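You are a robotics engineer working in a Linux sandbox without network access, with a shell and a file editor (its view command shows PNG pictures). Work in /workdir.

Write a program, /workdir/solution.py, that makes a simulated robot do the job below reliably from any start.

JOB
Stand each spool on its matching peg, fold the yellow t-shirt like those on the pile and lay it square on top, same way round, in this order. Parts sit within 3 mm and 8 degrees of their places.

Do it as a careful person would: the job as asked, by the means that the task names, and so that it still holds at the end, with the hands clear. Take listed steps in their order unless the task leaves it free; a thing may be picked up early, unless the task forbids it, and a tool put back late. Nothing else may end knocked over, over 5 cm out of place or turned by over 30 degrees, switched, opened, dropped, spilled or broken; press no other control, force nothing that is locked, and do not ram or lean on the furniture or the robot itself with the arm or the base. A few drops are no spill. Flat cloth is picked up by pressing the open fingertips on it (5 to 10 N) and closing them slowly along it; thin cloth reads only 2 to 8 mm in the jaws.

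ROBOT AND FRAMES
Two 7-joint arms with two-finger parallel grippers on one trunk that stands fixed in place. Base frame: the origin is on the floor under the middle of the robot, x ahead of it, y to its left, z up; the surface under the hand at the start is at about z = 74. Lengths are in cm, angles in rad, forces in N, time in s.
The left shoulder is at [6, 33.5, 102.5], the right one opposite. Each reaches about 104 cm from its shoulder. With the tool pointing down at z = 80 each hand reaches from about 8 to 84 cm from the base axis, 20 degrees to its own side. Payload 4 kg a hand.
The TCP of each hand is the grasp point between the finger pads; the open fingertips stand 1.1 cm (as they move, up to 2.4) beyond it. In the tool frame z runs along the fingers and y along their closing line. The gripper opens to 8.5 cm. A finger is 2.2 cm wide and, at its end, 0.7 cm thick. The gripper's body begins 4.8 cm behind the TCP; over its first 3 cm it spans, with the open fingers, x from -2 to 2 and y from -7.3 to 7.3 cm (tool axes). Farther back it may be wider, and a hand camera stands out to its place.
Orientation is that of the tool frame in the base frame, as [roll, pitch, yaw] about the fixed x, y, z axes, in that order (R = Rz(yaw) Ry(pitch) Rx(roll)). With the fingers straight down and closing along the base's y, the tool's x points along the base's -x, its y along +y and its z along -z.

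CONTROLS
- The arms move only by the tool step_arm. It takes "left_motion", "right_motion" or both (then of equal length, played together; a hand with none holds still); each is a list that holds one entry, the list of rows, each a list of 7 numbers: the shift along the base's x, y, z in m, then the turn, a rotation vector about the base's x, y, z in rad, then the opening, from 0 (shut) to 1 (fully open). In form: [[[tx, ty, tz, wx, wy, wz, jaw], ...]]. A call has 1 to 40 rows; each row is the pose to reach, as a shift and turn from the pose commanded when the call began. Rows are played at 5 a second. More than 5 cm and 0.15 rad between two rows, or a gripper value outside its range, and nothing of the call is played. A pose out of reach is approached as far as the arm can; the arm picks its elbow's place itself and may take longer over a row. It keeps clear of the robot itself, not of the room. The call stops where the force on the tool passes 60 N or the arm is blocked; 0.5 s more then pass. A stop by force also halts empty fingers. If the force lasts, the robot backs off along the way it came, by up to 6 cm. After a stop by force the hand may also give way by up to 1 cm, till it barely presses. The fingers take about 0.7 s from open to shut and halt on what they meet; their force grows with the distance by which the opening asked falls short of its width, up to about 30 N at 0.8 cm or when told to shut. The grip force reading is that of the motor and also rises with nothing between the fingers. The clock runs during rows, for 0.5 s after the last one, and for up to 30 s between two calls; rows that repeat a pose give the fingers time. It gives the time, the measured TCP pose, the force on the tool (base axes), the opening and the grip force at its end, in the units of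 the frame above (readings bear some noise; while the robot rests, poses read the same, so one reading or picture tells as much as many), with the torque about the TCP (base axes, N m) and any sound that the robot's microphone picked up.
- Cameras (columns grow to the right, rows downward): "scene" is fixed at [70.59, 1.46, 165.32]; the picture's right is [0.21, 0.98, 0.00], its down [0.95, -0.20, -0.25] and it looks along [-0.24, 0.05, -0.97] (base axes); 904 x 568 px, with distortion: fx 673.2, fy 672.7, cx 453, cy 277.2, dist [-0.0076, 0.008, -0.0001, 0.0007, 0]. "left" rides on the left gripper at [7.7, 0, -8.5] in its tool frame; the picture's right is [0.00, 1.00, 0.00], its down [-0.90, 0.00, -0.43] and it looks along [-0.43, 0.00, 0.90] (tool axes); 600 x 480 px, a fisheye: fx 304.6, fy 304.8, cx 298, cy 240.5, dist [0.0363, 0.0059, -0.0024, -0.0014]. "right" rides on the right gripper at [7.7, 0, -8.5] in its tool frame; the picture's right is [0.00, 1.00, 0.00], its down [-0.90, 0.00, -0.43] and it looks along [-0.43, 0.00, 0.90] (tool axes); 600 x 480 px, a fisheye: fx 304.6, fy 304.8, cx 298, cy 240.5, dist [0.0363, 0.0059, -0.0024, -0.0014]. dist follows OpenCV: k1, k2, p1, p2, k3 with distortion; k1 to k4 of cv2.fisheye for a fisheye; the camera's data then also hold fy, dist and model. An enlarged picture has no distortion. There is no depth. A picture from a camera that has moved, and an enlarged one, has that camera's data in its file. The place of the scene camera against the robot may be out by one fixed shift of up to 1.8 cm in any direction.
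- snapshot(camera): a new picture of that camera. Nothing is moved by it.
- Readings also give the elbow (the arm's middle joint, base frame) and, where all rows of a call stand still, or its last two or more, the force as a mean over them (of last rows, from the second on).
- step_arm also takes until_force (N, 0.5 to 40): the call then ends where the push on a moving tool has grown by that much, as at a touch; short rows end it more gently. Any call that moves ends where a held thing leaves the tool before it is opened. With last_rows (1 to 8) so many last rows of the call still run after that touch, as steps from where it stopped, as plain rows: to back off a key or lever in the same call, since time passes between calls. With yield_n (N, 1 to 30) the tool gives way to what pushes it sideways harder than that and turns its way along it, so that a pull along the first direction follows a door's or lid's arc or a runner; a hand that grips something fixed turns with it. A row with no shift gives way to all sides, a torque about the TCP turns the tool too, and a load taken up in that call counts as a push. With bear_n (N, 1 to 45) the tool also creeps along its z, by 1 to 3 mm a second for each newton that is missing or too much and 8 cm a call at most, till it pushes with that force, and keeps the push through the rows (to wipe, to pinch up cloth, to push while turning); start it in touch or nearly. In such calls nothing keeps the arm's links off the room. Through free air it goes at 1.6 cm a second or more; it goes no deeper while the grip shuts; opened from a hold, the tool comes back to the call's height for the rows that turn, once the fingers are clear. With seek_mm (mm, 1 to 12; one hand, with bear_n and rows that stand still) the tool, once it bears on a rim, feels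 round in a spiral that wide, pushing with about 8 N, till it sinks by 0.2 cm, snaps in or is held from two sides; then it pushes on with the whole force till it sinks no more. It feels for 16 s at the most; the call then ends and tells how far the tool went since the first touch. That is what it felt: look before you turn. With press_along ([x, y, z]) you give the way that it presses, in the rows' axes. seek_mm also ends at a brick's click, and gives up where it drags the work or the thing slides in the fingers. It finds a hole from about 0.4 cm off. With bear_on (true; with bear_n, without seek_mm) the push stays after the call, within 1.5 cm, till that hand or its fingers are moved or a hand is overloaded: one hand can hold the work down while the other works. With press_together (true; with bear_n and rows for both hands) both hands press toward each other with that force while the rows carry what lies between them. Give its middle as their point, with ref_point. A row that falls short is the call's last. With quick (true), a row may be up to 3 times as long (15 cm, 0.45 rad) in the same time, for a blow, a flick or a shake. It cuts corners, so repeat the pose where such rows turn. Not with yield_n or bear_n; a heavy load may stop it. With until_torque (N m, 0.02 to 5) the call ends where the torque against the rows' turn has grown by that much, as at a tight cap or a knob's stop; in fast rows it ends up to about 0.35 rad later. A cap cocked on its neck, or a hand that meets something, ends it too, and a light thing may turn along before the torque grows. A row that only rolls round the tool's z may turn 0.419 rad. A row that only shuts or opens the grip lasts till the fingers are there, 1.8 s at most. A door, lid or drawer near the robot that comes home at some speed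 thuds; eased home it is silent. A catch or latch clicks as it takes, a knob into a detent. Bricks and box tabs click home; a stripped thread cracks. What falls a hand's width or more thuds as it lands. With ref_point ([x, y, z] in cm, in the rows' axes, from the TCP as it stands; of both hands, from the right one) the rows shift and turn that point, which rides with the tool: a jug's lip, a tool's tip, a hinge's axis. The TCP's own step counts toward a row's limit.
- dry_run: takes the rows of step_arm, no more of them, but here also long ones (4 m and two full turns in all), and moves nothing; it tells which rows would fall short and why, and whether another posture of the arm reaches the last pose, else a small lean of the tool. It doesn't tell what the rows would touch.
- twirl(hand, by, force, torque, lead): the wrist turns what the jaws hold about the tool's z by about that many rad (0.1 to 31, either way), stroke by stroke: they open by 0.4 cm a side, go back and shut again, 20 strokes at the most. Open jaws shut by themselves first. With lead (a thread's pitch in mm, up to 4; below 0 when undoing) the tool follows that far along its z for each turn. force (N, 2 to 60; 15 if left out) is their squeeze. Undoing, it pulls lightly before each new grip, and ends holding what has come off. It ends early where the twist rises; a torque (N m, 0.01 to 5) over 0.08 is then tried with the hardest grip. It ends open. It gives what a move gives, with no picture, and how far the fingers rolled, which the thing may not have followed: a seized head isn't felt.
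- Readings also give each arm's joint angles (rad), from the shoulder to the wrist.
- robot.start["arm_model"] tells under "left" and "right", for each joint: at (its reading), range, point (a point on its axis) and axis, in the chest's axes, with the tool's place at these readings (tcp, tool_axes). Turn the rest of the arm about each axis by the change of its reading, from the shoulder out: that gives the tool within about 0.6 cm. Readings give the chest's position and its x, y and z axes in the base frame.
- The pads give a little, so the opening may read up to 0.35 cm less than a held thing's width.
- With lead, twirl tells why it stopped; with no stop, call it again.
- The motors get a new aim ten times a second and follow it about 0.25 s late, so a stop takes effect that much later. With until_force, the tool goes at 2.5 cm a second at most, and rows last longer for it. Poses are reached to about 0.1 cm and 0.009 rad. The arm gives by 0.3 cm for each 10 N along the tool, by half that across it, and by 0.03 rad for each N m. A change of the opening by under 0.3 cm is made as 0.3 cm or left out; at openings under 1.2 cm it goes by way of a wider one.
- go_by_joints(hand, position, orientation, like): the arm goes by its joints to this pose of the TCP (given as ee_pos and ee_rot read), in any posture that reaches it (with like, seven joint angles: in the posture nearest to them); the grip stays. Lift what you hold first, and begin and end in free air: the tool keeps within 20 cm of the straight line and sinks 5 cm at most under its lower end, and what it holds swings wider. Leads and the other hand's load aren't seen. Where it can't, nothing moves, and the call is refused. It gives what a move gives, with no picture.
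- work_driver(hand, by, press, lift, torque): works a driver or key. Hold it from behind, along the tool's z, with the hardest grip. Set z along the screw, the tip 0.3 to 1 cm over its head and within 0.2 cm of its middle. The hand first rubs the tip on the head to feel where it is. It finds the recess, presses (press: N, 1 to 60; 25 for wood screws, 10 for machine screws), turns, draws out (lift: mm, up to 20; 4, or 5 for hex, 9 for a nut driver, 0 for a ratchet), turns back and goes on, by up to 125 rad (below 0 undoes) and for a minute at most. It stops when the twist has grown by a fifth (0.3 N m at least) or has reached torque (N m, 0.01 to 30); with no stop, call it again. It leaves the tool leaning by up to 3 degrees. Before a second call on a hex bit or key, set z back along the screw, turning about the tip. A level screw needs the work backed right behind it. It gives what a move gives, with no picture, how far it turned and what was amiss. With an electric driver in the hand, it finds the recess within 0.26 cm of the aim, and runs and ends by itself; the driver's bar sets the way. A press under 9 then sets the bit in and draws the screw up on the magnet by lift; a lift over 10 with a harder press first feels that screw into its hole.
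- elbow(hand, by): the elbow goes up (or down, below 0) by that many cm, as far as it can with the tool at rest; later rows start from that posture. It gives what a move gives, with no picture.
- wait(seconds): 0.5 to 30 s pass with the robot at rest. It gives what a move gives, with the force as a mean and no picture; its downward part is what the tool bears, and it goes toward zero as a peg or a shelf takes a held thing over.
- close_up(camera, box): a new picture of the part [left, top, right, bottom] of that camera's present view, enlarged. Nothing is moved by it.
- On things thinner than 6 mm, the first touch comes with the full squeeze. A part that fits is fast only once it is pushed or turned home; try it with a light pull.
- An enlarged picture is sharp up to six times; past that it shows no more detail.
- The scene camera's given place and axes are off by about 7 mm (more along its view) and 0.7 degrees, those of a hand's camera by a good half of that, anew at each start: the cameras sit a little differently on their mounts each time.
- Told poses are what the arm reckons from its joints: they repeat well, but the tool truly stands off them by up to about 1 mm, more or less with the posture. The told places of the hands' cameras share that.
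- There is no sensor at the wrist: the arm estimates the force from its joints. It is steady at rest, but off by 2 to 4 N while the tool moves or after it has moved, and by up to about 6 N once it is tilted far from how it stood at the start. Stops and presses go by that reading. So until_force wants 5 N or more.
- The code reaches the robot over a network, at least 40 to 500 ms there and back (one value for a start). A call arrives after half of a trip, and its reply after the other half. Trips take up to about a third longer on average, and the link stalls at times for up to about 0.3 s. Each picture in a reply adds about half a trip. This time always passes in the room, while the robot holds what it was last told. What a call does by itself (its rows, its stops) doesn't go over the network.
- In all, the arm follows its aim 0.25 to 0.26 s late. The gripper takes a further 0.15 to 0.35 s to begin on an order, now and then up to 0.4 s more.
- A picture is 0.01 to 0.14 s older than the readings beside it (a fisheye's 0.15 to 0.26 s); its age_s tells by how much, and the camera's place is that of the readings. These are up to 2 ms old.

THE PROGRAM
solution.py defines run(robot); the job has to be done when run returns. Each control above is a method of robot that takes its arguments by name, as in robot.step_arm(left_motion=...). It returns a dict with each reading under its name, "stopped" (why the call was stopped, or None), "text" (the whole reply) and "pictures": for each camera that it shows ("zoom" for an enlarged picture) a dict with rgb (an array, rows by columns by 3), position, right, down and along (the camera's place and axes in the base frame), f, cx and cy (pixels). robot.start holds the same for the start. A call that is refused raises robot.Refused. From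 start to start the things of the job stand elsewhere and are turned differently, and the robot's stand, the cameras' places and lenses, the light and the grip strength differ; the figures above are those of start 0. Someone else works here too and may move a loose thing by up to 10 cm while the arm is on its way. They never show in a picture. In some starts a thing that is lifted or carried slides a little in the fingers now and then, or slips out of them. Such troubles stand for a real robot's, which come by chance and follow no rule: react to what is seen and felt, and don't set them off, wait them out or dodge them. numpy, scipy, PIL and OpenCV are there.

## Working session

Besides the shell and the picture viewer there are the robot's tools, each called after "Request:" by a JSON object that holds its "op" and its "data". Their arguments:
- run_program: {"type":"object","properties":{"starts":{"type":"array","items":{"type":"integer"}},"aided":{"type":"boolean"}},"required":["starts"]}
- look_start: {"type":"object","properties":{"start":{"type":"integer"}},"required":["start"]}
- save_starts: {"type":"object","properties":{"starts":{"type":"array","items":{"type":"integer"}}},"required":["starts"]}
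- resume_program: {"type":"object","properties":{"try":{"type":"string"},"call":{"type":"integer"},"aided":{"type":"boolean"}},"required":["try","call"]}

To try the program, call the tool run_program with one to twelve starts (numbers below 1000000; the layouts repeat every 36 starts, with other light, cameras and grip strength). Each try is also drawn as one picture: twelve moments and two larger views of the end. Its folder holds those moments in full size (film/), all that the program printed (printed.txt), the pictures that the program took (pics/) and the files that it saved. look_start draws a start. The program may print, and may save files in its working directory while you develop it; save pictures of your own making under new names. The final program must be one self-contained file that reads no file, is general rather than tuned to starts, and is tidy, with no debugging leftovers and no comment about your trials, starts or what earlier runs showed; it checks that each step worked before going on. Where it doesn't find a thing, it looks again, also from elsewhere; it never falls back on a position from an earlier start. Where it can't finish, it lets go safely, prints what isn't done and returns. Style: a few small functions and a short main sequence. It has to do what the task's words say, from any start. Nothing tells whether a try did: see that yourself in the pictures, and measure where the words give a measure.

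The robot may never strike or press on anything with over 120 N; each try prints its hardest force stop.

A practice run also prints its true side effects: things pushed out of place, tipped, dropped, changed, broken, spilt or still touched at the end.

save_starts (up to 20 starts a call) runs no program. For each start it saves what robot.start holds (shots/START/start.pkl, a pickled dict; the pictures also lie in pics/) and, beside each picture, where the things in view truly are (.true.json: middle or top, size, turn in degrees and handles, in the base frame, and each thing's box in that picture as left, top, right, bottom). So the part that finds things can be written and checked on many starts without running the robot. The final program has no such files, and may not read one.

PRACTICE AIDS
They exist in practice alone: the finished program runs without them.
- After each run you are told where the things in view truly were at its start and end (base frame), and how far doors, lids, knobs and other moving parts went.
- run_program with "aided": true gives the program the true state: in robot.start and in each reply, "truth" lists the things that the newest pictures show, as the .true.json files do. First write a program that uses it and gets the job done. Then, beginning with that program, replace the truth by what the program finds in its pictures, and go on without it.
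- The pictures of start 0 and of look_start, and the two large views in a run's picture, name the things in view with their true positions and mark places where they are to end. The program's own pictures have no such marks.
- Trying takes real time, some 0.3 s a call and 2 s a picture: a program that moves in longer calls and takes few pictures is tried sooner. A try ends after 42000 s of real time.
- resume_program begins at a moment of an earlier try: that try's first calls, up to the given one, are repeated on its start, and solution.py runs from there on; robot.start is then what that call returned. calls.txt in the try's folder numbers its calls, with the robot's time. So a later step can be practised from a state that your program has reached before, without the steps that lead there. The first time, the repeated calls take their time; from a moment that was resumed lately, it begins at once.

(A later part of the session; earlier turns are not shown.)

```bash
cd /workdir; cat src/a_motion.py src/b_vision.py src/d_cloth_vision.py
```

```text
"""Stand the spools on their pegs, fold the yellow t-shirt and lay it on the pile.

Lengths are in cm, angles in rad, all in the base frame.
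"""
from collections import namedtuple

import cv2
import numpy as np
from scipy.optimize import least_squares, linear_sum_assignment
from scipy.spatial.transform import Rotation

TABLE = 74.0
HANDS = ("left", "right")
SIDE = {"left": 1, "right": -1}
SHOULDER = {hand: np.array([6.0, 33.5 * side, 102.5]) for hand, side in SIDE.items()}
WRIST_REACH = 28.0, 71.8    # shoulder to wrist, with the elbow short of its limits
HOME_JOINTS = [-0.2, 0.35, -0.4, 1.55, 0.15, 1.3, -0.3]
WRIST_TO_TIP = 33.4
TCP_TO_TIP = 2.35           # with the fingers nearly shut
OPEN = 8.5

# A hand pose is [x, y, z, yaw, lean, tilt, opening]; x, y, z lie between the fingertips.
# At yaw 0 the camera is on the robot's side of the hand and the jaws close along y.
# Lean swings the fingers toward the camera's side, tilt swings them along the closing line.
YAW, LEAN, TILT, WIDTH = 3, 4, 5, 6


class Failure(Exception):
    """A step can't be finished."""


# ---------------------------------------------------------------- motion

def pose(point, z, yaw, lean=0.0, tilt=0.0, width=OPEN):
    return np.array([point[0], point[1], z, yaw, lean, tilt, width], float)


def moved(p, by=(0.0, 0.0), up=0.0, **new):
    """A copy of a pose, shifted, and with any of z, yaw, lean, tilt and width replaced."""
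    q = np.array(p, float)
    q[:3] += [by[0], by[1], up]
    for name, value in new.items():
        q[{"z": 2, "yaw": YAW, "lean": LEAN, "tilt": TILT, "width": WIDTH}[name]] = value
    return q


def heading(angle):
    return np.array([np.cos(angle), np.sin(angle)])


def bearing(vector):
    return np.arctan2(vector[1], vector[0])


def nearest(angle, to, period=2 * np.pi):
    """The angle, give or take whole periods, that lies nearest to another."""
    return (angle - to + period / 2) % period - period / 2 + to


def easy_yaw(hand, point):
    """The yaw at which the wrist is in the middle of its range."""
    return bearing(point[:2] - SHOULDER[hand][:2]) + np.pi * SIDE[hand]


def rotation(p):
    return Rotation.from_euler("ZYX", [p[YAW] + np.pi, -p[LEAN], np.pi - p[TILT]])


def tcp(p):
    return p[:3] - TCP_TO_TIP * rotation(p).apply([0, 0, 1])


def wrist(p):
    return p[:3] - WRIST_TO_TIP * rotation(p).apply([0, 0, 1])


def reachable(hand, poses):
    return all(WRIST_REACH[0] < np.linalg.norm(wrist(p) - SHOULDER[hand]) < WRIST_REACH[1] for p in poses)


def least_angle(hand, poses, name, first, last):
    """The lean or tilt nearest to first, on the way to last, at which all poses are in reach."""
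    for angle in np.linspace(first, last, 25):
        if reachable(hand, [moved(p, **{name: angle}) for p in poses]):
            break
    return angle


def slanted(hand, p, usual=0.0):
    """A pose with the fingers swung away from the shoulder, as nearly by the usual angle as is in reach."""
    away = heading(bearing(p[:2] - SHOULDER[hand][:2]) - p[YAW])
    swings = usual + np.array(sorted(np.arange(-40, 41) * 0.02, key=abs))
    options = [moved(p, lean=p[LEAN] - swing * away[0], tilt=p[TILT] + swing * away[1]) for swing in swings]
    return next((option for option in options if reachable(hand, [option])), options[0])


def touching(p):
    """A pose raised so that the lowest corner of the fingertips, not their middle, is at its height."""
    return moved(p, up=0.9 * abs(np.sin(p[LEAN])) + 0.7 * abs(np.sin(p[TILT])))


def shortening(width):
    """How much less far the fingers reach when they are open."""
    return 5.615 - np.sqrt(5.715 ** 2 - (width / 2 - 0.5) ** 2)


def parked(hand):
    return pose((46, 29 * SIDE[hand]), 102, np.pi * SIDE[hand])


class Arms:
    """Moves the hands through poses and keeps track of where they were told to be."""

    def __init__(self, robot):
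        self.robot = robot
        self.reading = robot.start
        self.mount = {hand: np.zeros(6) for hand in HANDS}
        self.aim = {}
        for hand in HANDS:
            gripping = self.reading[f"{hand}_grasp_force"] > 2
            self.aim[hand] = self.measured(hand, 0.0 if gripping else self.width(hand))

    def width(self, hand):
        return self.reading[f"{hand}_gripper_width"]

    def push(self, hand):
        return self.reading[f"{hand}_force"][2]

    def measured(self, hand, width=0.0):
        turn = Rotation.from_euler("xyz", self.reading[f"{hand}_ee_rot"])
        yaw, pitch, roll = turn.as_euler("ZYX")
        tip = self.reading[f"{hand}_ee_pos"] + TCP_TO_TIP * turn.apply([0, 0, 1])
        yaw = nearest(yaw + np.pi, easy_yaw(hand, tip))
        return pose(tip, tip[2], yaw, -pitch, (-roll) % (2 * np.pi) - np.pi, width)

    def play(self, paths, pressing=False, **options):
        """Plays one pose a row; tells whether the hands came to the last ones."""
        count = max(len(path) for path in paths.values())
        paths = {hand: path + path[-1:] * (count - len(path)) for hand, path in paths.items()}
        for first in range(0, count, 40):
            parts = {hand: path[first:first + 40] for hand, path in paths.items()}
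            rows = {f"{hand}_motion": [[self.row(hand, p) for p in part]] for hand, part in parts.items()}
            self.reading = self.robot.step_arm(**rows, **options)
            arrived = [self.settle(hand, part[-1], pressing) for hand, part in parts.items()]
            if not all(arrived):
                return False
        return True

    def row(self, hand, p):
        shift = (tcp(p) - tcp(self.aim[hand])) / 100
        turn = (rotation(p) * rotation(self.aim[hand]).inv()).as_rotvec()
        return [float(value) for value in (*shift, *turn, np.clip(p[WIDTH] / OPEN, 0, 1))]

    def settle(self, hand, goal, pressing):
        actual = self.measured(hand, goal[WIDTH])
        miss = np.linalg.norm(actual[:3] - goal[:3]) + 10 * np.linalg.norm(actual[3:6] - goal[3:6])
        stopped = bool(self.reading["stopped"])
        self.aim[hand] = actual if stopped or miss > (1.5 if pressing else 0.35) else goal
        return not stopped and miss < 1.5

    def go(self, ways, step=4.0, **options):
        """Moves the hands together, in straight lines through their lists of poses."""
        paths = {hand: [self.aim[hand]] for hand in ways}
        for goals in zip(*ways.values()):
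            gaps = [goal - path[-1] for goal, path in zip(goals, paths.values())]
            count = max(max(np.linalg.norm(gap[:3]) / step, np.linalg.norm(gap[3:6]) / 0.13) for gap in gaps)
            count = max(1, int(np.ceil(count)))
            for gap, path in zip(gaps, paths.values()):
                path += [path[-1] + gap * (k + 1) / count for k in range(count)]
        return self.play({hand: path[1:] for hand, path in paths.items()}, **options)

    def travel(self, goals, height):
        """Rises to a safe height, crosses over and comes to rest at the goals."""
        for _ in range(3):
            ways = {}
            for hand, goal in goals.items():
                self.mend_posture(hand)
                raised = [moved(p, z=max(p[2], height)) for p in (self.aim[hand], goal)]
                ways[hand] = [slanted(hand, p) for p in np.linspace(*raised, 5)] + [goal]
            if self.go(ways):
                return True
            if self.reading["stopped"]:
                height += 3
        return False

    def mend_posture(self, hand):
        """Rights a wrist that has flipped over, or an elbow that has drifted toward a wall or the other arm."""
        aside = heading(bearing(wrist(self.aim[hand]) - SHOULDER[hand]) + np.pi / 2)
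        if abs(self.reading[f"{hand}_joint angles"][4]) > 2.1:
            self.go({hand: [slanted(hand, moved(self.aim[hand], z=98))]})
            self.home(hand)
        elif abs((self.reading[f"{hand}_elbow"] - SHOULDER[hand])[:2] @ aside) > 11:
            self.reading = self.robot.elbow(hand=hand, by=30)

    def home(self, hand):
        """Parks an arm in the posture that leaves its wrist room to turn both ways."""
        goal = parked(hand)
        self.reading = self.robot.go_by_joints(hand=hand, position=tcp(goal).tolist(), like=HOME_JOINTS,
                                               orientation=rotation(goal).as_euler("xyz").tolist())
        self.aim[hand] = self.measured(hand, OPEN)

    def look(self, hand, where=None):
        if where is not None:
            self.travel({hand: where}, 90)
        return View(self.robot.snapshot(camera=hand)["pictures"][hand], self.mount[hand])


# ---------------------------------------------------------------- seeing

class View:
    """A hand camera's picture; mount is how far the camera is shifted and turned on the hand."""

    def __init__(self, picture, mount):
        told = np.array([picture["right"], picture["down"], picture["along"]])
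        self.picture = picture
        self.place = picture["position"] + mount[:3] @ told
        self.axes = Rotation.from_rotvec(mount[3:]).as_matrix() @ told
        self.focus = np.array([picture["f"], picture["fy"]])
        self.middle = np.array([picture["cx"], picture["cy"]])

    def bend(self, angle):
        return angle * np.polyval([*self.picture["dist"][::-1], 1], angle ** 2)

    def pixels(self, points):
        ray = (points - self.place) @ self.axes.T
        aside = np.linalg.norm(ray[..., :2], axis=-1, keepdims=True) + 1e-9
        angle = np.minimum(np.arctan2(aside, ray[..., 2:]), 1.4)
        return self.middle + self.focus * ray[..., :2] / aside * self.bend(angle)

    def spot(self, pixel, z):
        """Where the ray through a pixel comes to a height."""
        offset = (pixel - self.middle) / self.focus
        angles = np.linspace(0, 1.4, 300)
        angle = np.interp(np.linalg.norm(offset), self.bend(angles), angles)
        ray = np.append(np.sin(angle) * heading(bearing(offset)), np.cos(angle)) @ self.axes
        return (self.place + ray * (z - self.place[2]) / ray[2])[:2]

    def colours(self, spots, z):
        """The colours seen at a grid of x, y spots at a height; black outside the picture."""
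        heights = np.broadcast_to(z, spots.shape[:2])[..., None]
        pixels = self.pixels(np.concatenate([spots, heights], -1)).astype(np.float32)
        return cv2.remap(self.picture["rgb"], pixels, None, cv2.INTER_LINEAR).astype(np.float32)


def grid(centre, reach, scale):
    """A square of x, y spots round a centre, with so many to the cm."""
    steps = np.arange(-int(reach * scale), int(reach * scale) + 1) / scale
    return np.asarray(centre)[:2] + np.stack(np.meshgrid(steps, steps, indexing="ij"), -1)


def circles(centre, radii, angles):
    return centre + np.multiply.outer(radii, heading(angles).T)


def off_edge(spots, edge):
    """How far each spot is from a closed line of corners."""
    sides = np.roll(edge, -1, axis=0) - edge
    offsets = spots[:, None] - edge
    share = np.clip((offsets * sides).sum(-1) / ((sides ** 2).sum(-1) + 1e-9), 0, 1)
    return np.linalg.norm(offsets - share[..., None] * sides, axis=-1).min(1)


def tinted(colours, hues, saturations):
    hue, saturation, value = cv2.split(cv2.cvtColor(colours, cv2.COLOR_RGB2HSV))
    return (((hue - hues[0]) % 360 < (hues[1] - hues[0]) % 360) & (value > 25)
            & (saturation >= saturations[0]) & (saturation <= saturations[1]))


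def tint(colours):
    """Hue and saturation as a point in the colour circle."""
    hue, saturation, _ = cv2.split(cv2.cvtColor(colours, cv2.COLOR_RGB2HSV))
    return saturation[..., None] * np.stack([np.cos(np.radians(hue)), np.sin(np.radians(hue))], -1)


def typical_tint(samples):
    """The tint of most of the samples, leaving out black ones: fingers, or off the picture."""
    colours = np.concatenate([sample.reshape(-1, 1, 3) for sample in samples])
    lit = colours.max(-1) >= min(30, colours.max())
    return np.median(tint(colours)[lit], axis=0)


def ring_mean(image, inner, outer, scale):
    """The mean of an image over a ring round each of its pixels."""
    distance = np.linalg.norm(grid((0, 0), outer, scale), axis=-1)
    ring = ((distance >= inner) & (distance <= outer)).astype(np.float32)
    return cv2.filter2D(image.astype(np.float32), -1, ring / ring.sum())


def peaks(score, spots, least, apart):
    """The spots where a score is highest, the best first."""
    score, found = score.copy(), []
    while score.max() > least:
        found.append(spots[np.unravel_index(score.argmax(), score.shape)])
        score[np.linalg.norm(spots - found[-1], axis=-1) < apart] = least
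    return found


def best_match(spots, layers, weights, reach, angles):
    """The score, middle and angle at which a pattern best fits some layers of a grid.

    weights(along, across) gives the pattern, one array for each layer.
    """
    offsets, best = grid((0, 0), reach, 1 / (spots[1, 0, 0] - spots[0, 0, 0])), (-np.inf, None, None)
    for angle in angles:
        kernels = weights(*(np.abs(offsets @ heading(angle + turn)) for turn in (0, np.pi / 2)))
        score = sum(cv2.filter2D(np.float32(layer), -1, kernel) for layer, kernel in zip(layers, kernels))
        if score.max() > best[0]:
            best = score.max(), spots[np.unravel_index(score.argmax(), score.shape)], angle
    return best


def mean_over(region):
    return region / region.sum()


# ---------------------------------------------------------------- finding the shirts

YELLOW = (28, 60), (0.48, 1.0)
GREEN = (70, 160), (0.16, 0.8)
PILE_TOP = TABLE + 4.1
FOLD = 9.3              # from the shirt's middle line to a side fold
FOLDED_LENGTH = 19.6

# Half of the open shirt's edge: along it from its middle toward the collar, and across.
HALF_SHIRT = np.array([(-20, 0), (-20, 15), (3.5, 15), (2.3, 18.5), (10.6, 23.3), (17.3, 9), (19.7, 5), (18.5, 0)])


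class Place(namedtuple("Place", "centre angle")):
    """Where a shirt lies; the angle is the way that its collar points."""

    def at(self, along, across=0.0):
        return self.centre + along * heading(self.angle) + across * heading(self.angle + np.pi / 2)

    def within(self, spots):
        return (spots - self.centre) @ heading(self.angle + np.array([0, np.pi / 2]))


def shirt_edge(left=np.inf, right=np.inf):
    """The shirt's edge with its sides folded in so far from its middle line."""
    return np.vstack([np.minimum(HALF_SHIRT, (np.inf, left)), np.minimum(HALF_SHIRT, (np.inf, right))[-2:0:-1] * (1, -1)])


def box_edge(length, width):
    return np.array([(-1, -1), (-1, 1), (1, 1), (1, -1)]) * (length / 2, width / 2)


PACKET = box_edge(FOLDED_LENGTH - 0.6, 17.3)


def find_outline(view, near, z, colour):
    """The spots round the largest patch of a colour near a place, or None."""
    spots = grid(near, 50, 5)
    mask = cv2.morphologyEx(tinted(view.colours(spots, z), *colour).astype(np.uint8), cv2.MORPH_OPEN, np.ones((3, 3)))
    count, labels = cv2.connectedComponents(mask)
    areas = np.bincount(labels[np.linalg.norm(spots - near, axis=-1) < 24], minlength=count + 1)[1:] / 25
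    if areas.max() < 130:
        return None
    patch = cv2.morphologyEx(np.uint8(labels == areas.argmax() + 1), cv2.MORPH_CLOSE, np.ones((7, 7)))
    contours, _ = cv2.findContours(patch, cv2.RETR_EXTERNAL, cv2.CHAIN_APPROX_NONE)
    columns, rows = max(contours, key=len)[::2, 0].T
    return spots[rows, columns]


def middle_of(corners):
    moments = cv2.moments(np.float32(corners))
    return np.array([moments["m10"], moments["m01"]]) / moments["m00"]


def fit_edge(outline, edge, angles):
    """The place at which an edge best covers an outline, and how far they still differ."""
    def errors(fit):
        return off_edge(Place(fit[:2], fit[2]).within(outline), edge)

    starts = [[*Place(middle_of(outline), angle).at(*-middle_of(edge)), angle] for angle in angles]
    best = min((least_squares(errors, start, loss="soft_l1", f_scale=0.5, x_scale=[1, 1, 0.05]) for start in starts),
               key=lambda fit: fit.cost)
    return Place(best.x[:2], best.x[2]), np.percentile(errors(best.x), 99)


def sight_cloth(arms, near, z, colour, height):
    """A view of a shirt and its outline; looks again from elsewhere while it doesn't show."""
    for shift in ((-12, 0), (-18, 14), (-14, -16), (0, 0)):
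        view = arms.look("right", slanted("right", pose(near + shift, height, -np.pi), 0.3))
        outline = find_outline(view, near + shift + (12, 0), z, colour)
        if outline is not None:
            return view, outline
    raise Failure("a shirt can't be found")


def see_folded(arms, near, z, colour, edge):
    """The place of a folded shirt; its print lies off the middle, opposite the collar."""
    view, outline = sight_cloth(arms, near, z, colour, z + 22)
    middle = middle_of(outline)
    spots = grid(middle, 8, 5)
    white = ring_mean(view.colours(spots, z)[..., 2], 0, 1.8, 5) * (np.linalg.norm(spots - middle, axis=-1) < 6)
    place, misfit = fit_edge(outline, edge, [bearing(middle - peaks(white, spots, 0, 20)[0])])
    DEBUG("folded", place.centre, np.degrees(place.angle), "misfit", misfit, "print", place.within(peaks(white, spots, 0, 20)[0]), "extent", place.within(outline).min(0), place.within(outline).max(0)); truths(place)
    return place


def see_pile(arms, near):
    for _ in range(2):
        pile = see_folded(arms, near, PILE_TOP - 0.8, GREEN, box_edge(18.5, 17))
        if np.linalg.norm(pile.centre - near) < 6:
            break
        near = pile.centre
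    return pile


def hem_shift(arms, expected):
    """How far along and across the middle of the hem lies from where it is expected; 0 if it is hidden."""
    steps = np.arange(-130, 131) / 10
    spots = expected.at(steps[:, None, None], steps[:, None])
    cloth = tinted(arms.look("right").colours(spots, TABLE + 1), *YELLOW)
    along = steps[cloth[:, np.abs(steps) < 8].mean(1) > 0.4].max(initial=-13)
    across = steps[cloth[np.abs(steps - along + 2.5) <= 1.5].any(0)]
    return (along, across.mean()) if abs(along) < 4 and 15 < len(across) / 10 < 21 else (0, 0)


def see_shirt(arms, expected):
    """How many folds the yellow shirt has, and its place."""
    _, outline = sight_cloth(arms, expected.centre, TABLE + 0.6, YELLOW, 106)
    edges = shirt_edge(), shirt_edge(FOLD), shirt_edge(FOLD, FOLD), PACKET
    fits = [fit_edge(outline, edge, [expected.angle]) for edge in edges]
    folds = int(np.argmin([misfit for _, misfit in fits]))
    DEBUG("shirt", folds, fits[folds][0].centre, np.degrees(fits[folds][0].angle), [m for _, m in fits], "extent", fits[folds][0].within(outline).min(0), fits[folds][0].within(outline).max(0)); truths(fits[folds][0])
    if fits[folds][1] > 5:
        raise Failure("the shirt lies crumpled")
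    return folds, fits[folds][0]
```

```bash
cd /workdir; cat src/z_debug.py dev/x_full.py dev/x_shots.py dev/x_stack.py; cat dev/sx.sh dev/res.sh dev/fin.py dev/seq.py dev/shots.py; for s in 203 205 198; do echo == $s; sed -n '/SPOOLS DONE/,$p' data/041_start$s/log.txt | cut -c1-220; done
```

```text
import time as _time, builtins as _b
_LOG = open('log.txt', 'w')
_print = lambda *a, **k: _b.print(*a, file=_LOG, flush=True)
VERBOSE = False
_play = Arms.play
def _logged(self, paths, pressing=False, **options):
    t = _time.time()
    ok = _play(self, paths, pressing, **options)
    if options.get('until_force') and not VERBOSE: return ok
    if VERBOSE or not ok: _print("  [%5.1f] n%d %.0fs %s %s" % (self.reading["clock"], max(map(len, paths.values())), _time.time() - t, "" if ok else "NOT-ARRIVED", ""),
          *["| %s %s e%s F%.1f w%.2f g%.0f" % (h[0], np.round(p[-1], 2).tolist(), np.round(self.measured(h)[:3] - p[-1][:3], 2).tolist(), self.push(h), self.width(h), self.reading[h + "_grasp_force"]) for h, p in paths.items()], flush=True)
    if not ok: _print("   TEXT", " | ".join(l for l in self.reading["text"].split("\n") if not l.startswith(("left", "right", "chest", "clock")))[:250])
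    return ok
Arms.play = _logged
def truth(arms):
    return {t["name"]: t for t in arms.reading.get("truth", [])}
def shirt_truth(arms, c=None, turn=0.0):
    t = truth(arms).get("yellow t-shirt")
    if not t: return _print("shirt not in view")
    f = lambda p: np.round(p, 1).tolist()
    if c is not None:
        f = lambda p: np.round([(np.array(p[:2]) - c) @ heading(turn), (np.array(p[:2]) - c) @ heading(turn + np.pi / 2), p[2]], 1).tolist()
    _print("  SHIRT c", f(t["centre"]), "top", t["top_z"], "open", t["lies_open"], "neck", f(t["neck"]), "corners", [f(p) for p in t["own_corners"]], flush=True)
def pile_truth(arms):
    _print("  PILE", [(n.split()[1], t["centre"][:2], t.get("yaw_deg", t.get("turn"))) for n, t in truth(arms).items() if n.startswith("folded")], flush=True)

def DEBUG(*a):
    _print(*[np.round(x, 2).tolist() if isinstance(x, (float, np.ndarray, np.floating)) else [float(round(v, 2)) for v in x] if isinstance(x, list) and x and isinstance(x[0], (float, np.floating)) else x for x in a], flush=True)

THINGS, NOW = {}, {}
def spy(robot):
    trace(robot)
    import json
    snapshot = robot.snapshot
    def wrapped(**k):
        r = snapshot(**k)
        NOW.clear(); NOW.update({t["name"]: t for t in r.get("truth", [])})
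        for n, t in NOW.items(): THINGS.setdefault(n, t)
        json.dump(THINGS, open("things.json", "w"))
        return r
    robot.snapshot = wrapped

def truths(place):
    t = NOW.get("yellow t-shirt")
    if t:
        f = lambda p: np.round([*place.within(np.array(p[:2])), p[2] - 74], 1).tolist()
        _print("   T c", f(t["centre"]), "top", t["top_z"], "neck", f(t["neck"]), "corners", *[f(p) for p in t["own_corners"]], flush=True)

_TRACE = open('trace.txt', 'w')
def trace(robot):
    def wrap(name):
        call = getattr(robot, name)
        def wrapped(**k):
            r = call(**k)
            _b.print(name, r["clock"], *["%s tcp %s el %s q %s" % (h[0], np.round(r[h + "_ee_pos"]).astype(int).tolist(), np.round(r[h + "_elbow"]).astype(int).tolist(), np.round(r[h + "_joint angles"], 1).tolist()) for h in HANDS], file=_TRACE, flush=True)
            notes = [l for l in r["text"].split("\n") if any(w in l for w in ("leant", "out of reach", "itself", "blocked", "thud", "sound"))]
            if notes and name != "elbow": _print("   NOTE", r["clock"], name, " | ".join(notes)[:400])
            return r
        setattr(robot, name, wrapped)
    for name in ("step_arm", "elbow", "go_by_joints"): wrap(name)

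SHOTS = []
def shot(arms, hands=HANDS, box=(130, 200, 470, 480)):
    for h in hands:
        im = arms.robot.snapshot(camera=h)["pictures"][h]["rgb"][box[1]:box[3], box[0]:box[2], ::-1]
        SHOTS.append(cv2.resize(im, (340, 280)))
    ims = SHOTS + [SHOTS[0] * 0] * (-len(SHOTS) % 4)
    cv2.imwrite("shots.jpg", np.vstack([np.hstack(ims[i:i + 4]) for i in range(0, len(ims), 4)]))

def oblique(arms, packet, up=0):
    arms.travel({"right": slanted("right", pose(packet.centre + (0, -7), 84 + up, -4.71, -0.5))}, 90)
    shot(arms, ["right"], (130, 60, 470, 340))

def stereo(arms, place, up):
    for y in (-3.5, 3.5):
        arms.look("right", slanted("right", pose(place.centre + (-9, y), 86 + up, -np.pi), 0.35))
_stack = stack_shirt
def stack_shirt(arms, packet, pile):
    shot(arms, ["right"], (130, 0, 470, 280))
    try: _stack(arms, packet, pile)
    finally:
        shot(arms, ["right"], (130, 0, 470, 280)); stereo(arms, pile, 4)
_run = run
def run(robot):
    spy(robot); _run(robot)

SHOTS = []
def shot(arms, hands=HANDS, box=(130, 200, 470, 480)):
    for h in hands:
        im = arms.robot.snapshot(camera=h)["pictures"][h]["rgb"][box[1]:box[3], box[0]:box[2], ::-1]
        SHOTS.append(cv2.resize(im, (340, 280)))
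    ims = SHOTS + [SHOTS[0] * 0] * (-len(SHOTS) % 4)
    cv2.imwrite("shots.jpg", np.vstack([np.hstack(ims[i:i + 4]) for i in range(0, len(ims), 4)]))

def oblique(arms, packet, up=0):
    arms.travel({"right": slanted("right", pose(packet.centre + (0, -7), 84 + up, -4.71, -0.5))}, 90)
    shot(arms, ["right"], (130, 60, 470, 340))


SHOTS = []
def shot(arms, hands=HANDS, box=(130, 200, 470, 480)):
    for h in hands:
        im = arms.robot.snapshot(camera=h)["pictures"][h]["rgb"][box[1]:box[3], box[0]:box[2], ::-1]
        SHOTS.append(cv2.resize(im, (340, 280)))
    ims = SHOTS + [SHOTS[0] * 0] * (-len(SHOTS) % 4)
    cv2.imwrite("shots.jpg", np.vstack([np.hstack(ims[i:i + 4]) for i in range(0, len(ims), 4)]))

def oblique(arms, packet, up=0):
    arms.travel({"right": slanted("right", pose(packet.centre + (0, -7), 84 + up, -4.71, -0.5))}, 90)
    shot(arms, ["right"], (130, 60, 470, 340))

def T(arms, place, note):
    arms.robot.snapshot(camera="right"); _print(note, end=" "); truths(place)
def run(robot):
    spy(robot); arms = Arms(robot)
    arms.mount["right"] = np.array([8.94, -23.01, 21.5, 0.01, -0.08, 0.14]) / 100
    pile = Place(np.array([57.35, -45.03]), np.radians(-6.6))
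    arms.aim["right"][WIDTH] = 0
    poses = [pose(pile.at(along), TABLE + up, pile.angle - np.pi / 2, 0, tilt, 0) for along, up, tilt in WAY]
    arms.go({"right": [slanted("right", p) for p in poses]}, step=2.3)
    withdraw(arms, -heading(pile.angle))
    def show():
        packet = see_folded(arms, pile.centre, PILE_TOP + 2, YELLOW, PACKET)
        DEBUG("FINAL", pile.within(packet.centre), np.degrees(packet.angle - pile.angle))
        shot(arms, ["right"], (130, 0, 470, 280))
        oblique(arms, pile, 3)
        return packet
    packet = show()
    if AFTER: AFTER(arms, packet, pile); show()
AFTER = None
S = SCOOP_TILT
WAY = [(19.5, 5, S), (15.7, 9, S), (9.5, 12.5, S), (3, 14, S), (-1.2, 14.5, S), (-4.6, 11, S), (-6.5, 7.5, 0.5), (-6.8, 5.2, 0.5)]
#!/bin/bash
cd /workdir; cp dev/x_stack.py dev/x.py; echo "$1" >> dev/x.py; dev/mk.sh
#!/bin/bash
cd /workdir; r=$(ls -d runs/* | tail -1); n=$(basename $r); dev/keep.sh ${n%%_*}; cp $r/shots.jpg data/$n/; cp $r/shots.jpg dev/o.jpg; echo $n; grep -v "^   T c \[[^]]*\] top.*XX" $r/log.txt | tr -d , | cut -c1-200 | ${1:-cat}
# fin.py pattern n : the last n right-hand pictures of each run, as top views round what they look at
import sys,glob
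from dev.sv import *
from dev.cam import topview
pat,n=sys.argv[1],[int(v) for v in sys.argv[2].split(",")]
rows=[]
for d in sorted(glob.glob("/workdir/data/"+pat)):
    F=sorted(glob.glob(d+"/*_right.png")); row=[]
    for k in n:
        p=load(F[-k]); c=p["position"]+p["along"]*(77-p["position"][2])/p["along"][2]; c[0]+=9
        im=topview(p,c[0]-19,c[0]+19,c[1]-19,c[1]+19,77 if k>1 else 80,s=10,grid=0)[:380,:380]
        im=cv2.resize(im,(380,380)); cv2.putText(im,d.split("_")[-1]+" "+F[-k][-13:-10],(5,15),0,.5,(0,0,255),1); row.append(im)
    rows.append(np.hstack(row))
per=max(1,4//len(n))
while len(rows)%per: rows.append(rows[0]*0)
cv2.imwrite("/workdir/dev/o.jpg",np.vstack([np.hstack(rows[i:i+per]) for i in range(0,len(rows),per)]))
# seq.py run start... : the shirt looks of each run as top views
import sys,glob,re
from dev.sv import *
from dev.cam import topview
rows=[]
for s in sys.argv[2:]:
    d=f"/workdir/data/{sys.argv[1]}_start{s}"; F=sorted(glob.glob(d+"/*_right.png"))[5:]
    P=[(f,load(f)) for f in F]
    L=[x for x in P if x[1]["position"][2]>112][2:]
    row=[]
    for f,p in L[-5:]:
        c=p["position"]+[15,0,0]
        im=cv2.resize(topview(p,c[0]-24,c[0]+24,c[1]-22,c[1]+22,75,s=7,grid=0),(308,336)); cv2.putText(im,s+" "+f[-13:-10],(5,15),0,.5,(0,0,255),1); row.append(im)
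    rows.append(np.hstack(row+[row[0]*0]*(5-len(row))))
cv2.imwrite("/workdir/dev/o.jpg",np.vstack(rows))
import sys,glob,cv2,numpy as np
out=[]
for d in sorted(glob.glob("/workdir/data/"+sys.argv[1])):
    im=cv2.imread(d+"/shots.jpg")
    if im is None: continue
    a=np.hstack([im[10:270,40:300],im[10:270,380:640]]); cv2.putText(a,d.split("start")[-1],(5,18),0,.6,(0,0,255),2); out.append(a)
while len(out)%3: out.append(out[0]*0)
cv2.imwrite("/workdir/dev/o.jpg",np.vstack([np.hstack(out[i:i+3]) for i in range(0,len(out),3)]))
== 203
SPOOLS DONE 168.8 [-21.39, -1.81, -7.56, 0.86, 1.15, -0.36] [13.51, -10.43, 77.8, 0.31, 0.42, -0.33]
shirt 0 [72.18, -24.88] -0.06 [0.79, 9.48, 14.0, 14.73] extent [-19.8, -23.31] [19.22, 23.49]
   T c [0.3, -0.1, 0.2] top 74.8 neck [18.3, -0.1, 0.2] corners [-20.2, -15.1, 0.2] [-20.2, 15.0, 0.3] [10.4, 23.0, 0.3] [10.4, -23.1, 0.3]
shirt 0 [72.21, -24.9] -0.04 [0.77, 9.57, 14.02, 14.81] extent [-19.83, -23.37] [19.58, 23.43]
   T c [0.3, -0.1, 0.2] top 74.8 neck [18.3, -0.1, 0.2] corners [-20.2, -15.1, 0.2] [-20.2, 15.0, 0.3] [10.4, 23.0, 0.3] [10.4, -23.1, 0.3]
pinch [0.32, 0.36] [4.5, 4.2] [0.39, 0.5]
shirt 1 [72.3, -25.17] -0.91 [7.47, 0.93, 9.73, 11.2] extent [-20.23, -22.39] [19.57, 8.94]
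   T c [0.2, -2.2, 0.4] top 76.1 neck [18.2, 1.1, 0.2] corners [-19.9, -14.8, 0.2] [-20.2, 4.0, 1.8] [9.1, -4.6, 1.3] [10.8, -22.2, 0.2]
steered [72.21, -11.6] 0.0 [0.2, 3.9]
shirt 1 [72.19, -11.8] 0.29 [7.54, 0.99, 9.54, 11.15] extent [-20.15, -22.45] [19.6, 8.9]
   T c [0.3, -2.2, 0.4] top 76.0 neck [18.2, 1.1, 0.2] corners [-19.8, -14.8, 0.2] [-20.1, 4.1, 1.8] [9.1, -4.6, 1.2] [10.9, -22.1, 0.2]
pinch [0.4, 0.36] [3.5, 4.1] [0.32, 0.5]
   NOTE 250.3 step_arm left hand out of reach, approached as far as the arm can: row 7 (row 7: the arm would meet the other arm; short by 1.0 cm and 0.0 rad)
  [250.3] n8 143s NOT-ARRIVED  | l [55.2, -12.89, 80.76, 3.15, 0.5, -0.04, 2.0] e[0.08, -0.21, -2.25] F0.2 w1.96 g0 | r [82.46, -5.05, 81.21, -3.14, 0.34, -0.05, 2.0] e[0.11, -0.2, -1.28] F-0.7 w2.00 g0
   TEXT 
shirt 2 [72.02, -11.86] 1.32 [11.07, 7.83, 1.16, 10.86] extent [-20.06, -8.79] [19.51, 8.86]
   T c [0.4, -0.1, 0.7] top 76.3 neck [18.4, 0.4, 0.2] corners [-19.1, -2.7, 1.5] [-19.9, 3.9, 1.8] [9.1, -5.1, 1.1] [10.8, 3.1, 1.6]
steered [72.21, -11.6] -180.0 [-0.3, 1.6]
shirt 2 [72.68, -11.53] -179.11 [11.11, 7.7, 1.15, 11.08] extent [-20.21, -8.79] [19.61, 8.98]
   T c [0.9, -0.0, 0.6] top 76.0 neck [18.7, 0.7, 0.2] corners [-18.6, -2.8, 1.6] [-19.2, 4.2, 1.8] [9.6, -5.0, 1.2] [11.2, 3.4, 1.5]
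scoop [0.2, 0.32] [1.6, 0.9] [-0.35, -0.35] [0.5, -0.5]
hem -0.3 -0.15 [0.2, 0.32]
   T c [5.2, -0.1, 2.8] top 86.3 neck [2.7, -0.9, 11.5] corners [19.2, 2.9, 1.6] [20.0, -4.4, 1.8] [2.6, 5.1, 4.6] [6.5, 0.8, 1.4]
shirt 3 [66.02, -11.81] 2.89 [12.7, 11.67, 8.89, 1.09] extent [-9.65, -9.12] [10.55, 9.3]
   T c [-1.2, 0.2, 1.4] top 77.6 neck [8.1, -0.5, 1.2] corners [6.9, 3.0, 1.5] [7.5, -4.3, 1.6] [0.2, 5.2, 1.8] [-0.3, 0.7, 0.5]
folded [65.86, -11.84] 2.12 misfit 1.41 print [-3.43, -0.3] extent [-9.46, -8.76] [10.2, 8.96]
   T c [-1.1, 0.2, 1.4] top 77.6 neck [8.2, -0.4, 1.2] corners [7.1, 3.1, 1.5] [7.7, -4.1, 1.6] [0.3, 5.2, 1.8] [-0.1, 0.7, 0.5]
folded [74.21, -63.38] 116.54 misfit 4.16 print [-0.92, 1.75] extent [-9.23, -9.28] [9.2, 8.25]
   T c [50.4, -14.7, 1.4] top 77.6 neck [46.1, -22.9, 1.2] corners [49.7, -23.3, 1.5] [42.9, -20.8, 1.6] [54.5, -18.0, 1.8] [50.6, -15.7, 0.5]
folded [75.37, -62.98] 32.15 misfit 1.16 print [-3.13, -0.14] extent [-9.34, -8.56] [9.63, 8.72]
   T c [18.3, 49.0, 1.4] top 77.6 neck [26.1, 43.9, 1.2] corners [26.8, 47.5, 1.5] [23.7, 40.9, 1.6] [22.1, 52.7, 1.8] [19.4, 49.1, 0.5]
slid 0.68 2.2
folded [75.43, -63.02] 32.33 misfit 1.17 print [-3.16, -0.13] extent [-9.36, -8.59] [9.64, 8.68]
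   T c [26.8, 0.5, 1.3] top 77.5 neck [36.1, 0.0, 1.2] corners [34.8, 3.4, 1.5] [35.6, -3.8, 1.6] [28.1, 5.6, 1.6] [27.6, 1.0, 0.5]
folded [98.67, -48.03] 33.06 misfit 1.31 print [-3.39, -0.32] extent [-9.62, -8.69] [10.46, 8.78]
   T c [-0.9, 0.2, 1.3] top 77.5 neck [8.4, -0.3, 1.2] corners [7.2, 3.1, 1.5] [7.9, -4.1, 1.6] [0.6, 5.4, 1.6] [-0.0, 0.8, 0.5]
scoop [0.52] [0.5] [-0.26] [0.56]
drawn 0.52 0.8
spread 3.8 0.05 0.09
spread 4.2 0.09 0.13
folded [75.32, -62.14] 40.42 misfit 1.72 print [-4.2, -1.39] extent [-9.48, -9.62] [9.49, 9.22]
   T c [-0.7, 0.3, 5.6] top 84.6 neck [4.2, -3.2, 4.6] corners [9.4, 5.5, 5.1] [10.1, -5.7, 4.6] [3.6, 2.8, 5.8] [1.9, 1.2, 4.5]
FINAL [0.37, 0.81] 8.09
== 205
SPOOLS DONE 190.5 [-6.56, 34.71, -47.0, -0.85, -0.29, -0.24] [41.58, -35.81, -41.45, 0.64, -0.11, -0.31]
shirt 0 [67.0, -29.85] -0.05 [0.79, 9.49, 14.08, 14.85] extent [-19.81, -23.55] [19.41, 23.45]
   T c [0.5, -0.2, 0.2] top 74.8 neck [18.5, -0.1, 0.2] corners [-20.0, -15.2, 0.2] [-20.0, 14.9, 0.3] [10.6, 23.0, 0.3] [10.6, -23.1, 0.3]
shirt 0 [66.95, -29.87] -0.04 [0.73, 9.52, 13.99, 14.66] extent [-19.76, -23.37] [19.45, 23.23]
   T c [0.6, -0.1, 0.2] top 74.8 neck [18.6, -0.1, 0.2] corners [-19.9, -15.1, 0.2] [-20.0, 15.0, 0.3] [10.6, 23.0, 0.3] [10.7, -23.1, 0.3]
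pinch [0.35, 0.44] [6.6, 5.4] [0.3, 0.5]
shirt 1 [66.88, -30.01] -1.34 [7.26, 0.93, 9.97, 11.3] extent [-20.23, -22.64] [19.37, 9.04]
   T c [0.5, -2.2, 0.4] top 75.9 neck [18.5, 0.9, 0.2] corners [-19.7, -14.9, 0.2] [-19.9, 3.5, 1.9] [9.6, -4.6, 1.2] [11.1, -22.2, 0.3]
steered [66.95, -16.35] 0.0 [2.2, 2.4]
shirt 1 [66.93, -16.54] 0.18 [7.51, 0.99, 9.87, 11.1] extent [-20.16, -22.44] [19.41, 8.94]
   T c [0.5, -2.2, 0.4] top 75.9 neck [18.4, 1.1, 0.2] corners [-19.7, -14.8, 0.2] [-19.8, 3.5, 1.9] [9.7, -4.4, 1.2] [11.1, -22.1, 0.2]
pinch [0.35, 0.35] [6.6, 5.4] [0.3, 0.5]
shirt 2 [66.67, -16.79] 1.31 [11.27, 7.84, 1.16, 10.76] extent [-19.98, -8.72] [19.38, 8.68]
   T c [0.5, -0.1, 0.7] top 76.1 neck [18.5, 0.2, 0.2] corners [-19.2, -3.3, 1.7] [-19.6, 3.3, 1.9] [9.7, -5.0, 1.1] [10.8, 3.6, 1.8]
steered [66.95, -16.35] -180.0 [-0.1, 3.3]
shirt 2 [66.96, -16.02] -180.23 [11.19, 7.92, 1.28, 10.98] extent [-20.02, -8.68] [19.43, 8.87]
   T c [0.7, 0.2, 0.7] top 76.1 neck [18.5, 0.6, 0.2] corners [-19.0, -2.7, 1.7] [-19.4, 3.9, 1.9] [9.8, -4.8, 1.0] [10.9, 4.1, 1.6]
scoop [0.2, 0.2] [1.1, 2.3] [-0.35, -0.35] [0.5, -0.5]
hem -0.2 0.35 [0.2, 0.2]
   T c [5.1, 0.2, 2.7] top 87.1 neck [2.3, -0.4, 11.8] corners [19.3, 3.3, 1.7] [19.8, -3.4, 1.9] [3.1, 4.6, 4.6] [7.6, -1.7, 2.9]
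shirt 3 [59.63, -15.47] -1.97 [14.54, 11.67, 8.84, 0.77] extent [-9.48, -9.06] [10.04, 9.24]
   T c [-0.8, -0.2, 1.3] top 77.5 neck [8.4, -0.2, 1.5] corners [7.8, 2.7, 1.6] [8.4, -3.6, 1.8] [0.5, 4.3, 1.9] [2.5, -3.0, 1.3]
folded [59.5, -15.46] -1.74 misfit 1.12 print [-3.31, -0.1] extent [-9.31, -8.82] [9.69, 9.01]
   T c [-0.7, -0.2, 1.3] top 77.5 neck [8.5, -0.3, 1.5] corners [7.9, 2.7, 1.6] [8.5, -3.7, 1.8] [0.7, 4.3, 1.9] [2.6, -3.0, 1.3]
folded [63.41, -66.61] -12.89 misfit 1.26 print [-3.2, -0.33] extent [-9.35, -8.68] [9.58, 8.71]
   T c [-15.9, 48.7, 1.3] top 77.5 neck [-6.8, 50.4, 1.5] corners [-8.0, 53.2, 1.6] [-6.1, 47.0, 1.8] [-15.4, 53.3, 1.9] [-12.1, 46.6, 1.3]
folded [63.44, -66.71] -12.67 misfit 1.18 print [-3.25, -0.12] extent [-9.36, -8.63] [9.59, 8.59]
   T c [-15.7, 48.9, 1.3] top 77.5 neck [-6.7, 50.5, 1.5] corners [-7.8, 53.3, 1.6] [-6.0, 47.1, 1.8] [-15.2, 53.5, 1.9] [-12.0, 46.7, 1.3]
slid 0.63 2.3
folded [63.41, -66.73] -13.16 misfit 1.24 print [-3.24, -0.16] extent [-9.31, -8.66] [9.55, 8.64]
   T c [27.2, 0.3, 1.2] top 77.4 neck [36.5, 0.6, 1.4] corners [35.8, 3.5, 1.5] [36.5, -2.9, 1.7] [28.6, 4.9, 1.9] [30.5, -2.4, 1.3]
folded [90.61, -72.61] -11.27 misfit 1.19 print [-3.29, -0.27] extent [-9.32, -8.74] [9.82, 9.03]
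   T c [-0.6, -0.1, 1.2] top 77.4 neck [8.7, -0.2, 1.4] corners [8.1, 2.7, 1.5] [8.6, -3.7, 1.7] [1.0, 4.4, 1.9] [2.6, -2.9, 1.3]
scoop [0.4] [1.7] [0.0] [0.55]
drawn 0.4 2.4
spread 2.9 0.1 0.03
spread 3.9 0.1 0.03
folded [64.42, -65.79] -11.22 misfit 1.57 print [-3.33, 0.58] extent [-9.16, -9.29] [9.3, 10.33]
   T c [-0.3, 0.2, 5.3] top 82.1 neck [8.5, 1.7, 4.8] corners [9.3, 4.0, 5.8] [9.4, -4.2, 5.5] [1.0, 5.9, 6.5] [3.7, -1.4, 4.6]
FINAL [0.78, 1.14] 1.94
== 198
SPOOLS DONE 177.5 [33.46, 13.71, -19.21, -0.15, 0.82, 0.03] [-4.23, -13.75, 30.88, 0.11, 0.55, 0.55]
shirt 0 [67.11, -19.81] -0.02 [0.73, 9.56, 13.98, 14.8] extent [-19.91, -23.39] [19.49, 23.41]
   T c [0.4, -0.2, 0.2] top 74.8 neck [18.4, -0.2, 0.2] corners [-20.1, -15.2, 0.2] [-20.1, 14.9, 0.3] [10.5, 22.9, 0.3] [10.5, -23.2, 0.3]
shirt 0 [67.1, -19.81] 0.02 [0.74, 9.59, 14.0, 14.73] extent [-19.8, -23.4] [19.61, 23.4]
   T c [0.4, -0.2, 0.2] top 74.8 neck [18.4, -0.2, 0.2] corners [-20.1, -15.2, 0.2] [-20.1, 14.9, 0.3] [10.5, 22.9, 0.3] [10.5, -23.2, 0.3]
pinch [0.48, 0.48] [3.4, 5.2] [0.32, 0.5]
shirt 1 [67.11, -19.81] -0.79 [7.03, 0.96, 9.98, 11.04] extent [-19.91, -22.67] [19.46, 9.17]
   T c [0.3, -2.4, 0.4] top 75.9 neck [18.3, 0.7, 0.2] corners [-19.9, -15.0, 0.2] [-19.4, 2.3, 1.7] [9.9, -4.3, 0.9] [10.8, -22.5, 0.3]
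steered [67.1, -6.6] 0.0 [1.0, 1.6]
shirt 1 [67.04, -6.64] 0.17 [7.2, 1.0, 9.91, 10.95] extent [-19.92, -22.59] [19.45, 9.05]
   T c [0.3, -2.4, 0.4] top 75.9 neck [18.3, 0.6, 0.2] corners [-19.8, -15.0, 0.2] [-19.3, 2.4, 1.6] [9.8, -4.4, 1.0] [10.9, -22.5, 0.2]
pinch [0.44, 0.44] [4.5, 6.2] [0.3, 0.5]
shirt 2 [66.94, -6.61] 1.13 [10.92, 7.64, 0.96, 10.75] extent [-19.79, -9.03] [19.42, 8.97]
   T c [0.4, -0.2, 0.6] top 76.3 neck [18.4, -0.1, 0.2] corners [-19.2, -3.8, 1.7] [-19.3, 2.5, 1.6] [9.9, -4.7, 0.8] [10.3, 3.4, 1.7]
steered [67.1, -6.6] -180.0 [1.0, 2.1]
shirt 2 [67.54, -5.64] -178.22 [11.01, 7.57, 0.75, 11.0] extent [-20.03, -8.93] [19.52, 8.84]
   T c [0.7, 0.1, 0.6] top 76.2 neck [18.7, 0.5, 0.2] corners [-19.0, -3.6, 1.7] [-19.0, 3.1, 1.6] [10.2, -4.4, 0.9] [10.7, 3.9, 1.5]
scoop [0.24, 0.36] [3.2, 3.5] [-0.35, -0.35] [0.5, -0.5]
hem -0.5 -1.0 [0.24, 0.36]
   T c [5.1, -0.5, 2.8] top 86.5 neck [2.2, -0.6, 11.3] corners [19.2, 2.7, 1.7] [19.1, -4.2, 1.6] [2.4, 4.3, 5.8] [7.3, -0.6, 1.6]
shirt 3 [60.72, -6.72] 3.69 [14.49, 11.64, 8.85, 0.88] extent [-9.67, -9.47] [10.35, 9.58]
   T c [-1.1, -0.1, 1.3] top 77.7 neck [8.8, -0.4, 0.7] corners [7.0, 3.6, 1.5] [6.7, -3.9, 0.9] [1.1, 4.1, 2.2] [0.5, -3.0, 0.5]
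folded [60.5, -6.86] 2.48 misfit 1.06 print [-2.94, 0.14] extent [-9.48, -9.02] [10.05, 9.14]
   T c [-0.9, 0.0, 1.3] top 77.7 neck [9.0, -0.1, 0.7] corners [7.2, 3.9, 1.5] [7.1, -3.6, 0.9] [1.3, 4.2, 2.2] [0.8, -2.9, 0.5]
folded [71.07, -57.18] 5.37 misfit 1.17 print [-3.02, -0.3] extent [-9.18, -8.54] [9.42, 8.74]
   T c [-6.7, 51.1, 1.3] top 77.7 neck [3.2, 50.5, 0.7] corners [1.5, 54.6, 1.5] [1.0, 47.1, 0.9] [-4.3, 55.2, 2.2] [-5.2, 48.2, 0.5]
folded [71.31, -57.23] 5.65 misfit 1.17 print [-3.23, -0.29] extent [-9.31, -8.56] [9.45, 8.57]
   T c [-6.7, 51.2, 1.3] top 77.7 neck [3.2, 50.6, 0.7] corners [1.6, 54.6, 1.5] [1.0, 47.2, 0.9] [-4.3, 55.3, 2.2] [-5.2, 48.3, 0.5]
slid 0.7 3.1
folded [71.3, -57.18] 5.6 misfit 1.19 print [-3.25, -0.29] extent [-9.31, -8.54] [9.47, 8.58]
   T c [26.4, 0.9, 1.2] top 77.6 neck [36.2, 1.9, 0.6] corners [34.0, 5.7, 1.5] [34.7, -1.9, 0.9] [28.4, 5.1, 2.5] [28.3, -1.8, 0.5]
folded [98.35, -53.43] 11.56 misfit 1.12 print [-2.64, -0.34] extent [-9.42, -9.01] [9.94, 8.92]
   T c [-0.9, -0.1, 1.2] top 77.6 neck [9.0, -0.2, 0.6] corners [7.2, 3.9, 1.5] [7.0, -3.8, 0.9] [1.6, 3.9, 2.5] [0.7, -3.0, 0.5]
slid 0.7 1.5
folded [71.32, -57.23] 5.71 misfit 1.25 print [-3.24, -0.28] extent [-9.29, -8.57] [9.46, 8.59]
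   T c [26.9, 0.5, 1.2] top 77.6 neck [36.8, 1.1, 0.6] corners [34.7, 4.9, 1.5] [35.1, -2.6, 0.9] [29.1, 4.6, 2.4] [28.7, -2.3, 0.5]
folded [98.96, -53.79] 10.11 misfit 1.14 print [-2.64, -0.41] extent [-9.5, -8.95] [9.81, 8.94]
   T c [-1.0, -0.1, 1.2] top 77.6 neck [8.9, -0.3, 0.6] corners [7.2, 3.7, 1.5] [7.0, -3.8, 0.9] [1.5, 3.8, 2.4] [0.6, -3.1, 0.5]
scoop [0.4] [2.3] [-0.11] [0.55]
drawn 0.4 2.1
spread 2.7 0.09 0.05
spread 2.4 0.09 0.04
folded [71.87, -56.03] 16.83 misfit 1.19 print [-3.01, 0.29] extent [-9.32, -9.27] [9.78, 9.39]
   T c [-0.8, 0.1, 5.2] top 81.5 neck [8.6, 0.1, 4.9] corners [8.6, 4.5, 4.9] [7.5, -4.6, 5.0] [2.3, 4.4, 5.7] [1.5, -2.6, 4.5]
FINAL [0.66, 1.14] 11.12
```

```bash
cd /workdir; ls runs | tail -14; ls runs/041_start203 runs/041_start203/film; ls runs/041_start203/pics | grep png | tr '\n' ' '; tail -42 runs/041_start203/calls.txt | cut -c1-140
```

```text
039_start117
040_start117
041_start180
041_start182
041_start185
041_start187
041_start192
041_start195
041_start198
041_start199
041_start203
041_start205
041_start212
041_start213
runs/041_start203:
calls.txt
film
film.png
log.txt
pics
printed.txt
shots.jpg
solution.py
things.json
trace.txt

runs/041_start203/film:
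00_0s.png
01_31s.png
02_57s.png
03_81s.png
04_97s.png
05_123s.png
06_147s.png
07_185s.png
08_223s.png
09_286s.png
10_343s.png
11_404s.png
000_left.png 000_right.png 000_scene.png 006_right.png 009_right.png 011_right.png 014_right.png 018_left.png 020_left.png 023_left.png 025_left.png 028_left.png 035_left.png 044_left.png 051_left.png 060_left.png 068_left.png 076_left.png 084_left.png 092_left.png 099_left.png 108_left.png 111_left.png 114_left.png 116_left.png 120_right.png 122_right.png 135_right.png 146_right.png 160_right.png 170_right.png 176_right.png 185_right.png 187_right.png 189_right.png 191_right.png 192_right.png 199_right.png 201_right.png 219_right.png 220_right.png 222_right.png 224_right.png 150 323.4 s step_arm
151 323.6 s snapshot
152 325.7 s step_arm
153 325.8 s snapshot
154 329.4 s step_arm
155 329.6 s snapshot
156 331.8 s step_arm
157 331.9 s snapshot
158 332.2 s snapshot
159 336.8 s step_arm
160 338.4 s step_arm
161 342.5 s step_arm
162 344.4 s step_arm
163 349.0 s step_arm
164 349.1 s snapshot
165 352.1 s step_arm
166 352.2 s snapshot
167 358.2 s step_arm
168 359.8 s step_arm
169 363.6 s step_arm
170 368.4 s step_arm
171 369.8 s step_arm
172 371.7 s step_arm
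173 375.9 s step_arm
174 377.6 s step_arm
175 380.3 s step_arm
176 381.4 s step_arm
177 383.2 s step_arm
178 384.9 s step_arm
179 388.0 s step_arm
180 389.1 s step_arm
181 391.9 s step_arm
182 392.1 s snapshot
183 392.4 s snapshot
184 394.4 s step_arm
185 394.5 s snapshot
186 396.5 s step_arm
187 396.6 s snapshot
188 397.6 s step_arm
189 399.4 s step_arm
190 400.3 s step_arm
191 403.7 s step_arm
```

```bash
cd /workdir; cat > dev/t17.py <<'E'
import sys,glob,cv2,numpy as np
rows=[]
for s in sys.argv[2:]:
    F=sorted(glob.glob(f"/workdir/data/{sys.argv[1]}_start{s}/*_right.png"))
    row=[]
    for f in [F[-6],F[-5],F[-2],F[-1]]:
        im=cv2.imread(f)[0:400,100:500].copy(); cv2.putText(im,s+" "+f[-13:-10],(5,15),0,.5,(0,0,255),1); row.append(im)
    rows.append(np.hstack(row))
cv2.imwrite("/workdir/dev/o.jpg",np.vstack(rows))
E
dev/py dev/t17.py 041 203 205 198
```

```text
(no output)
```

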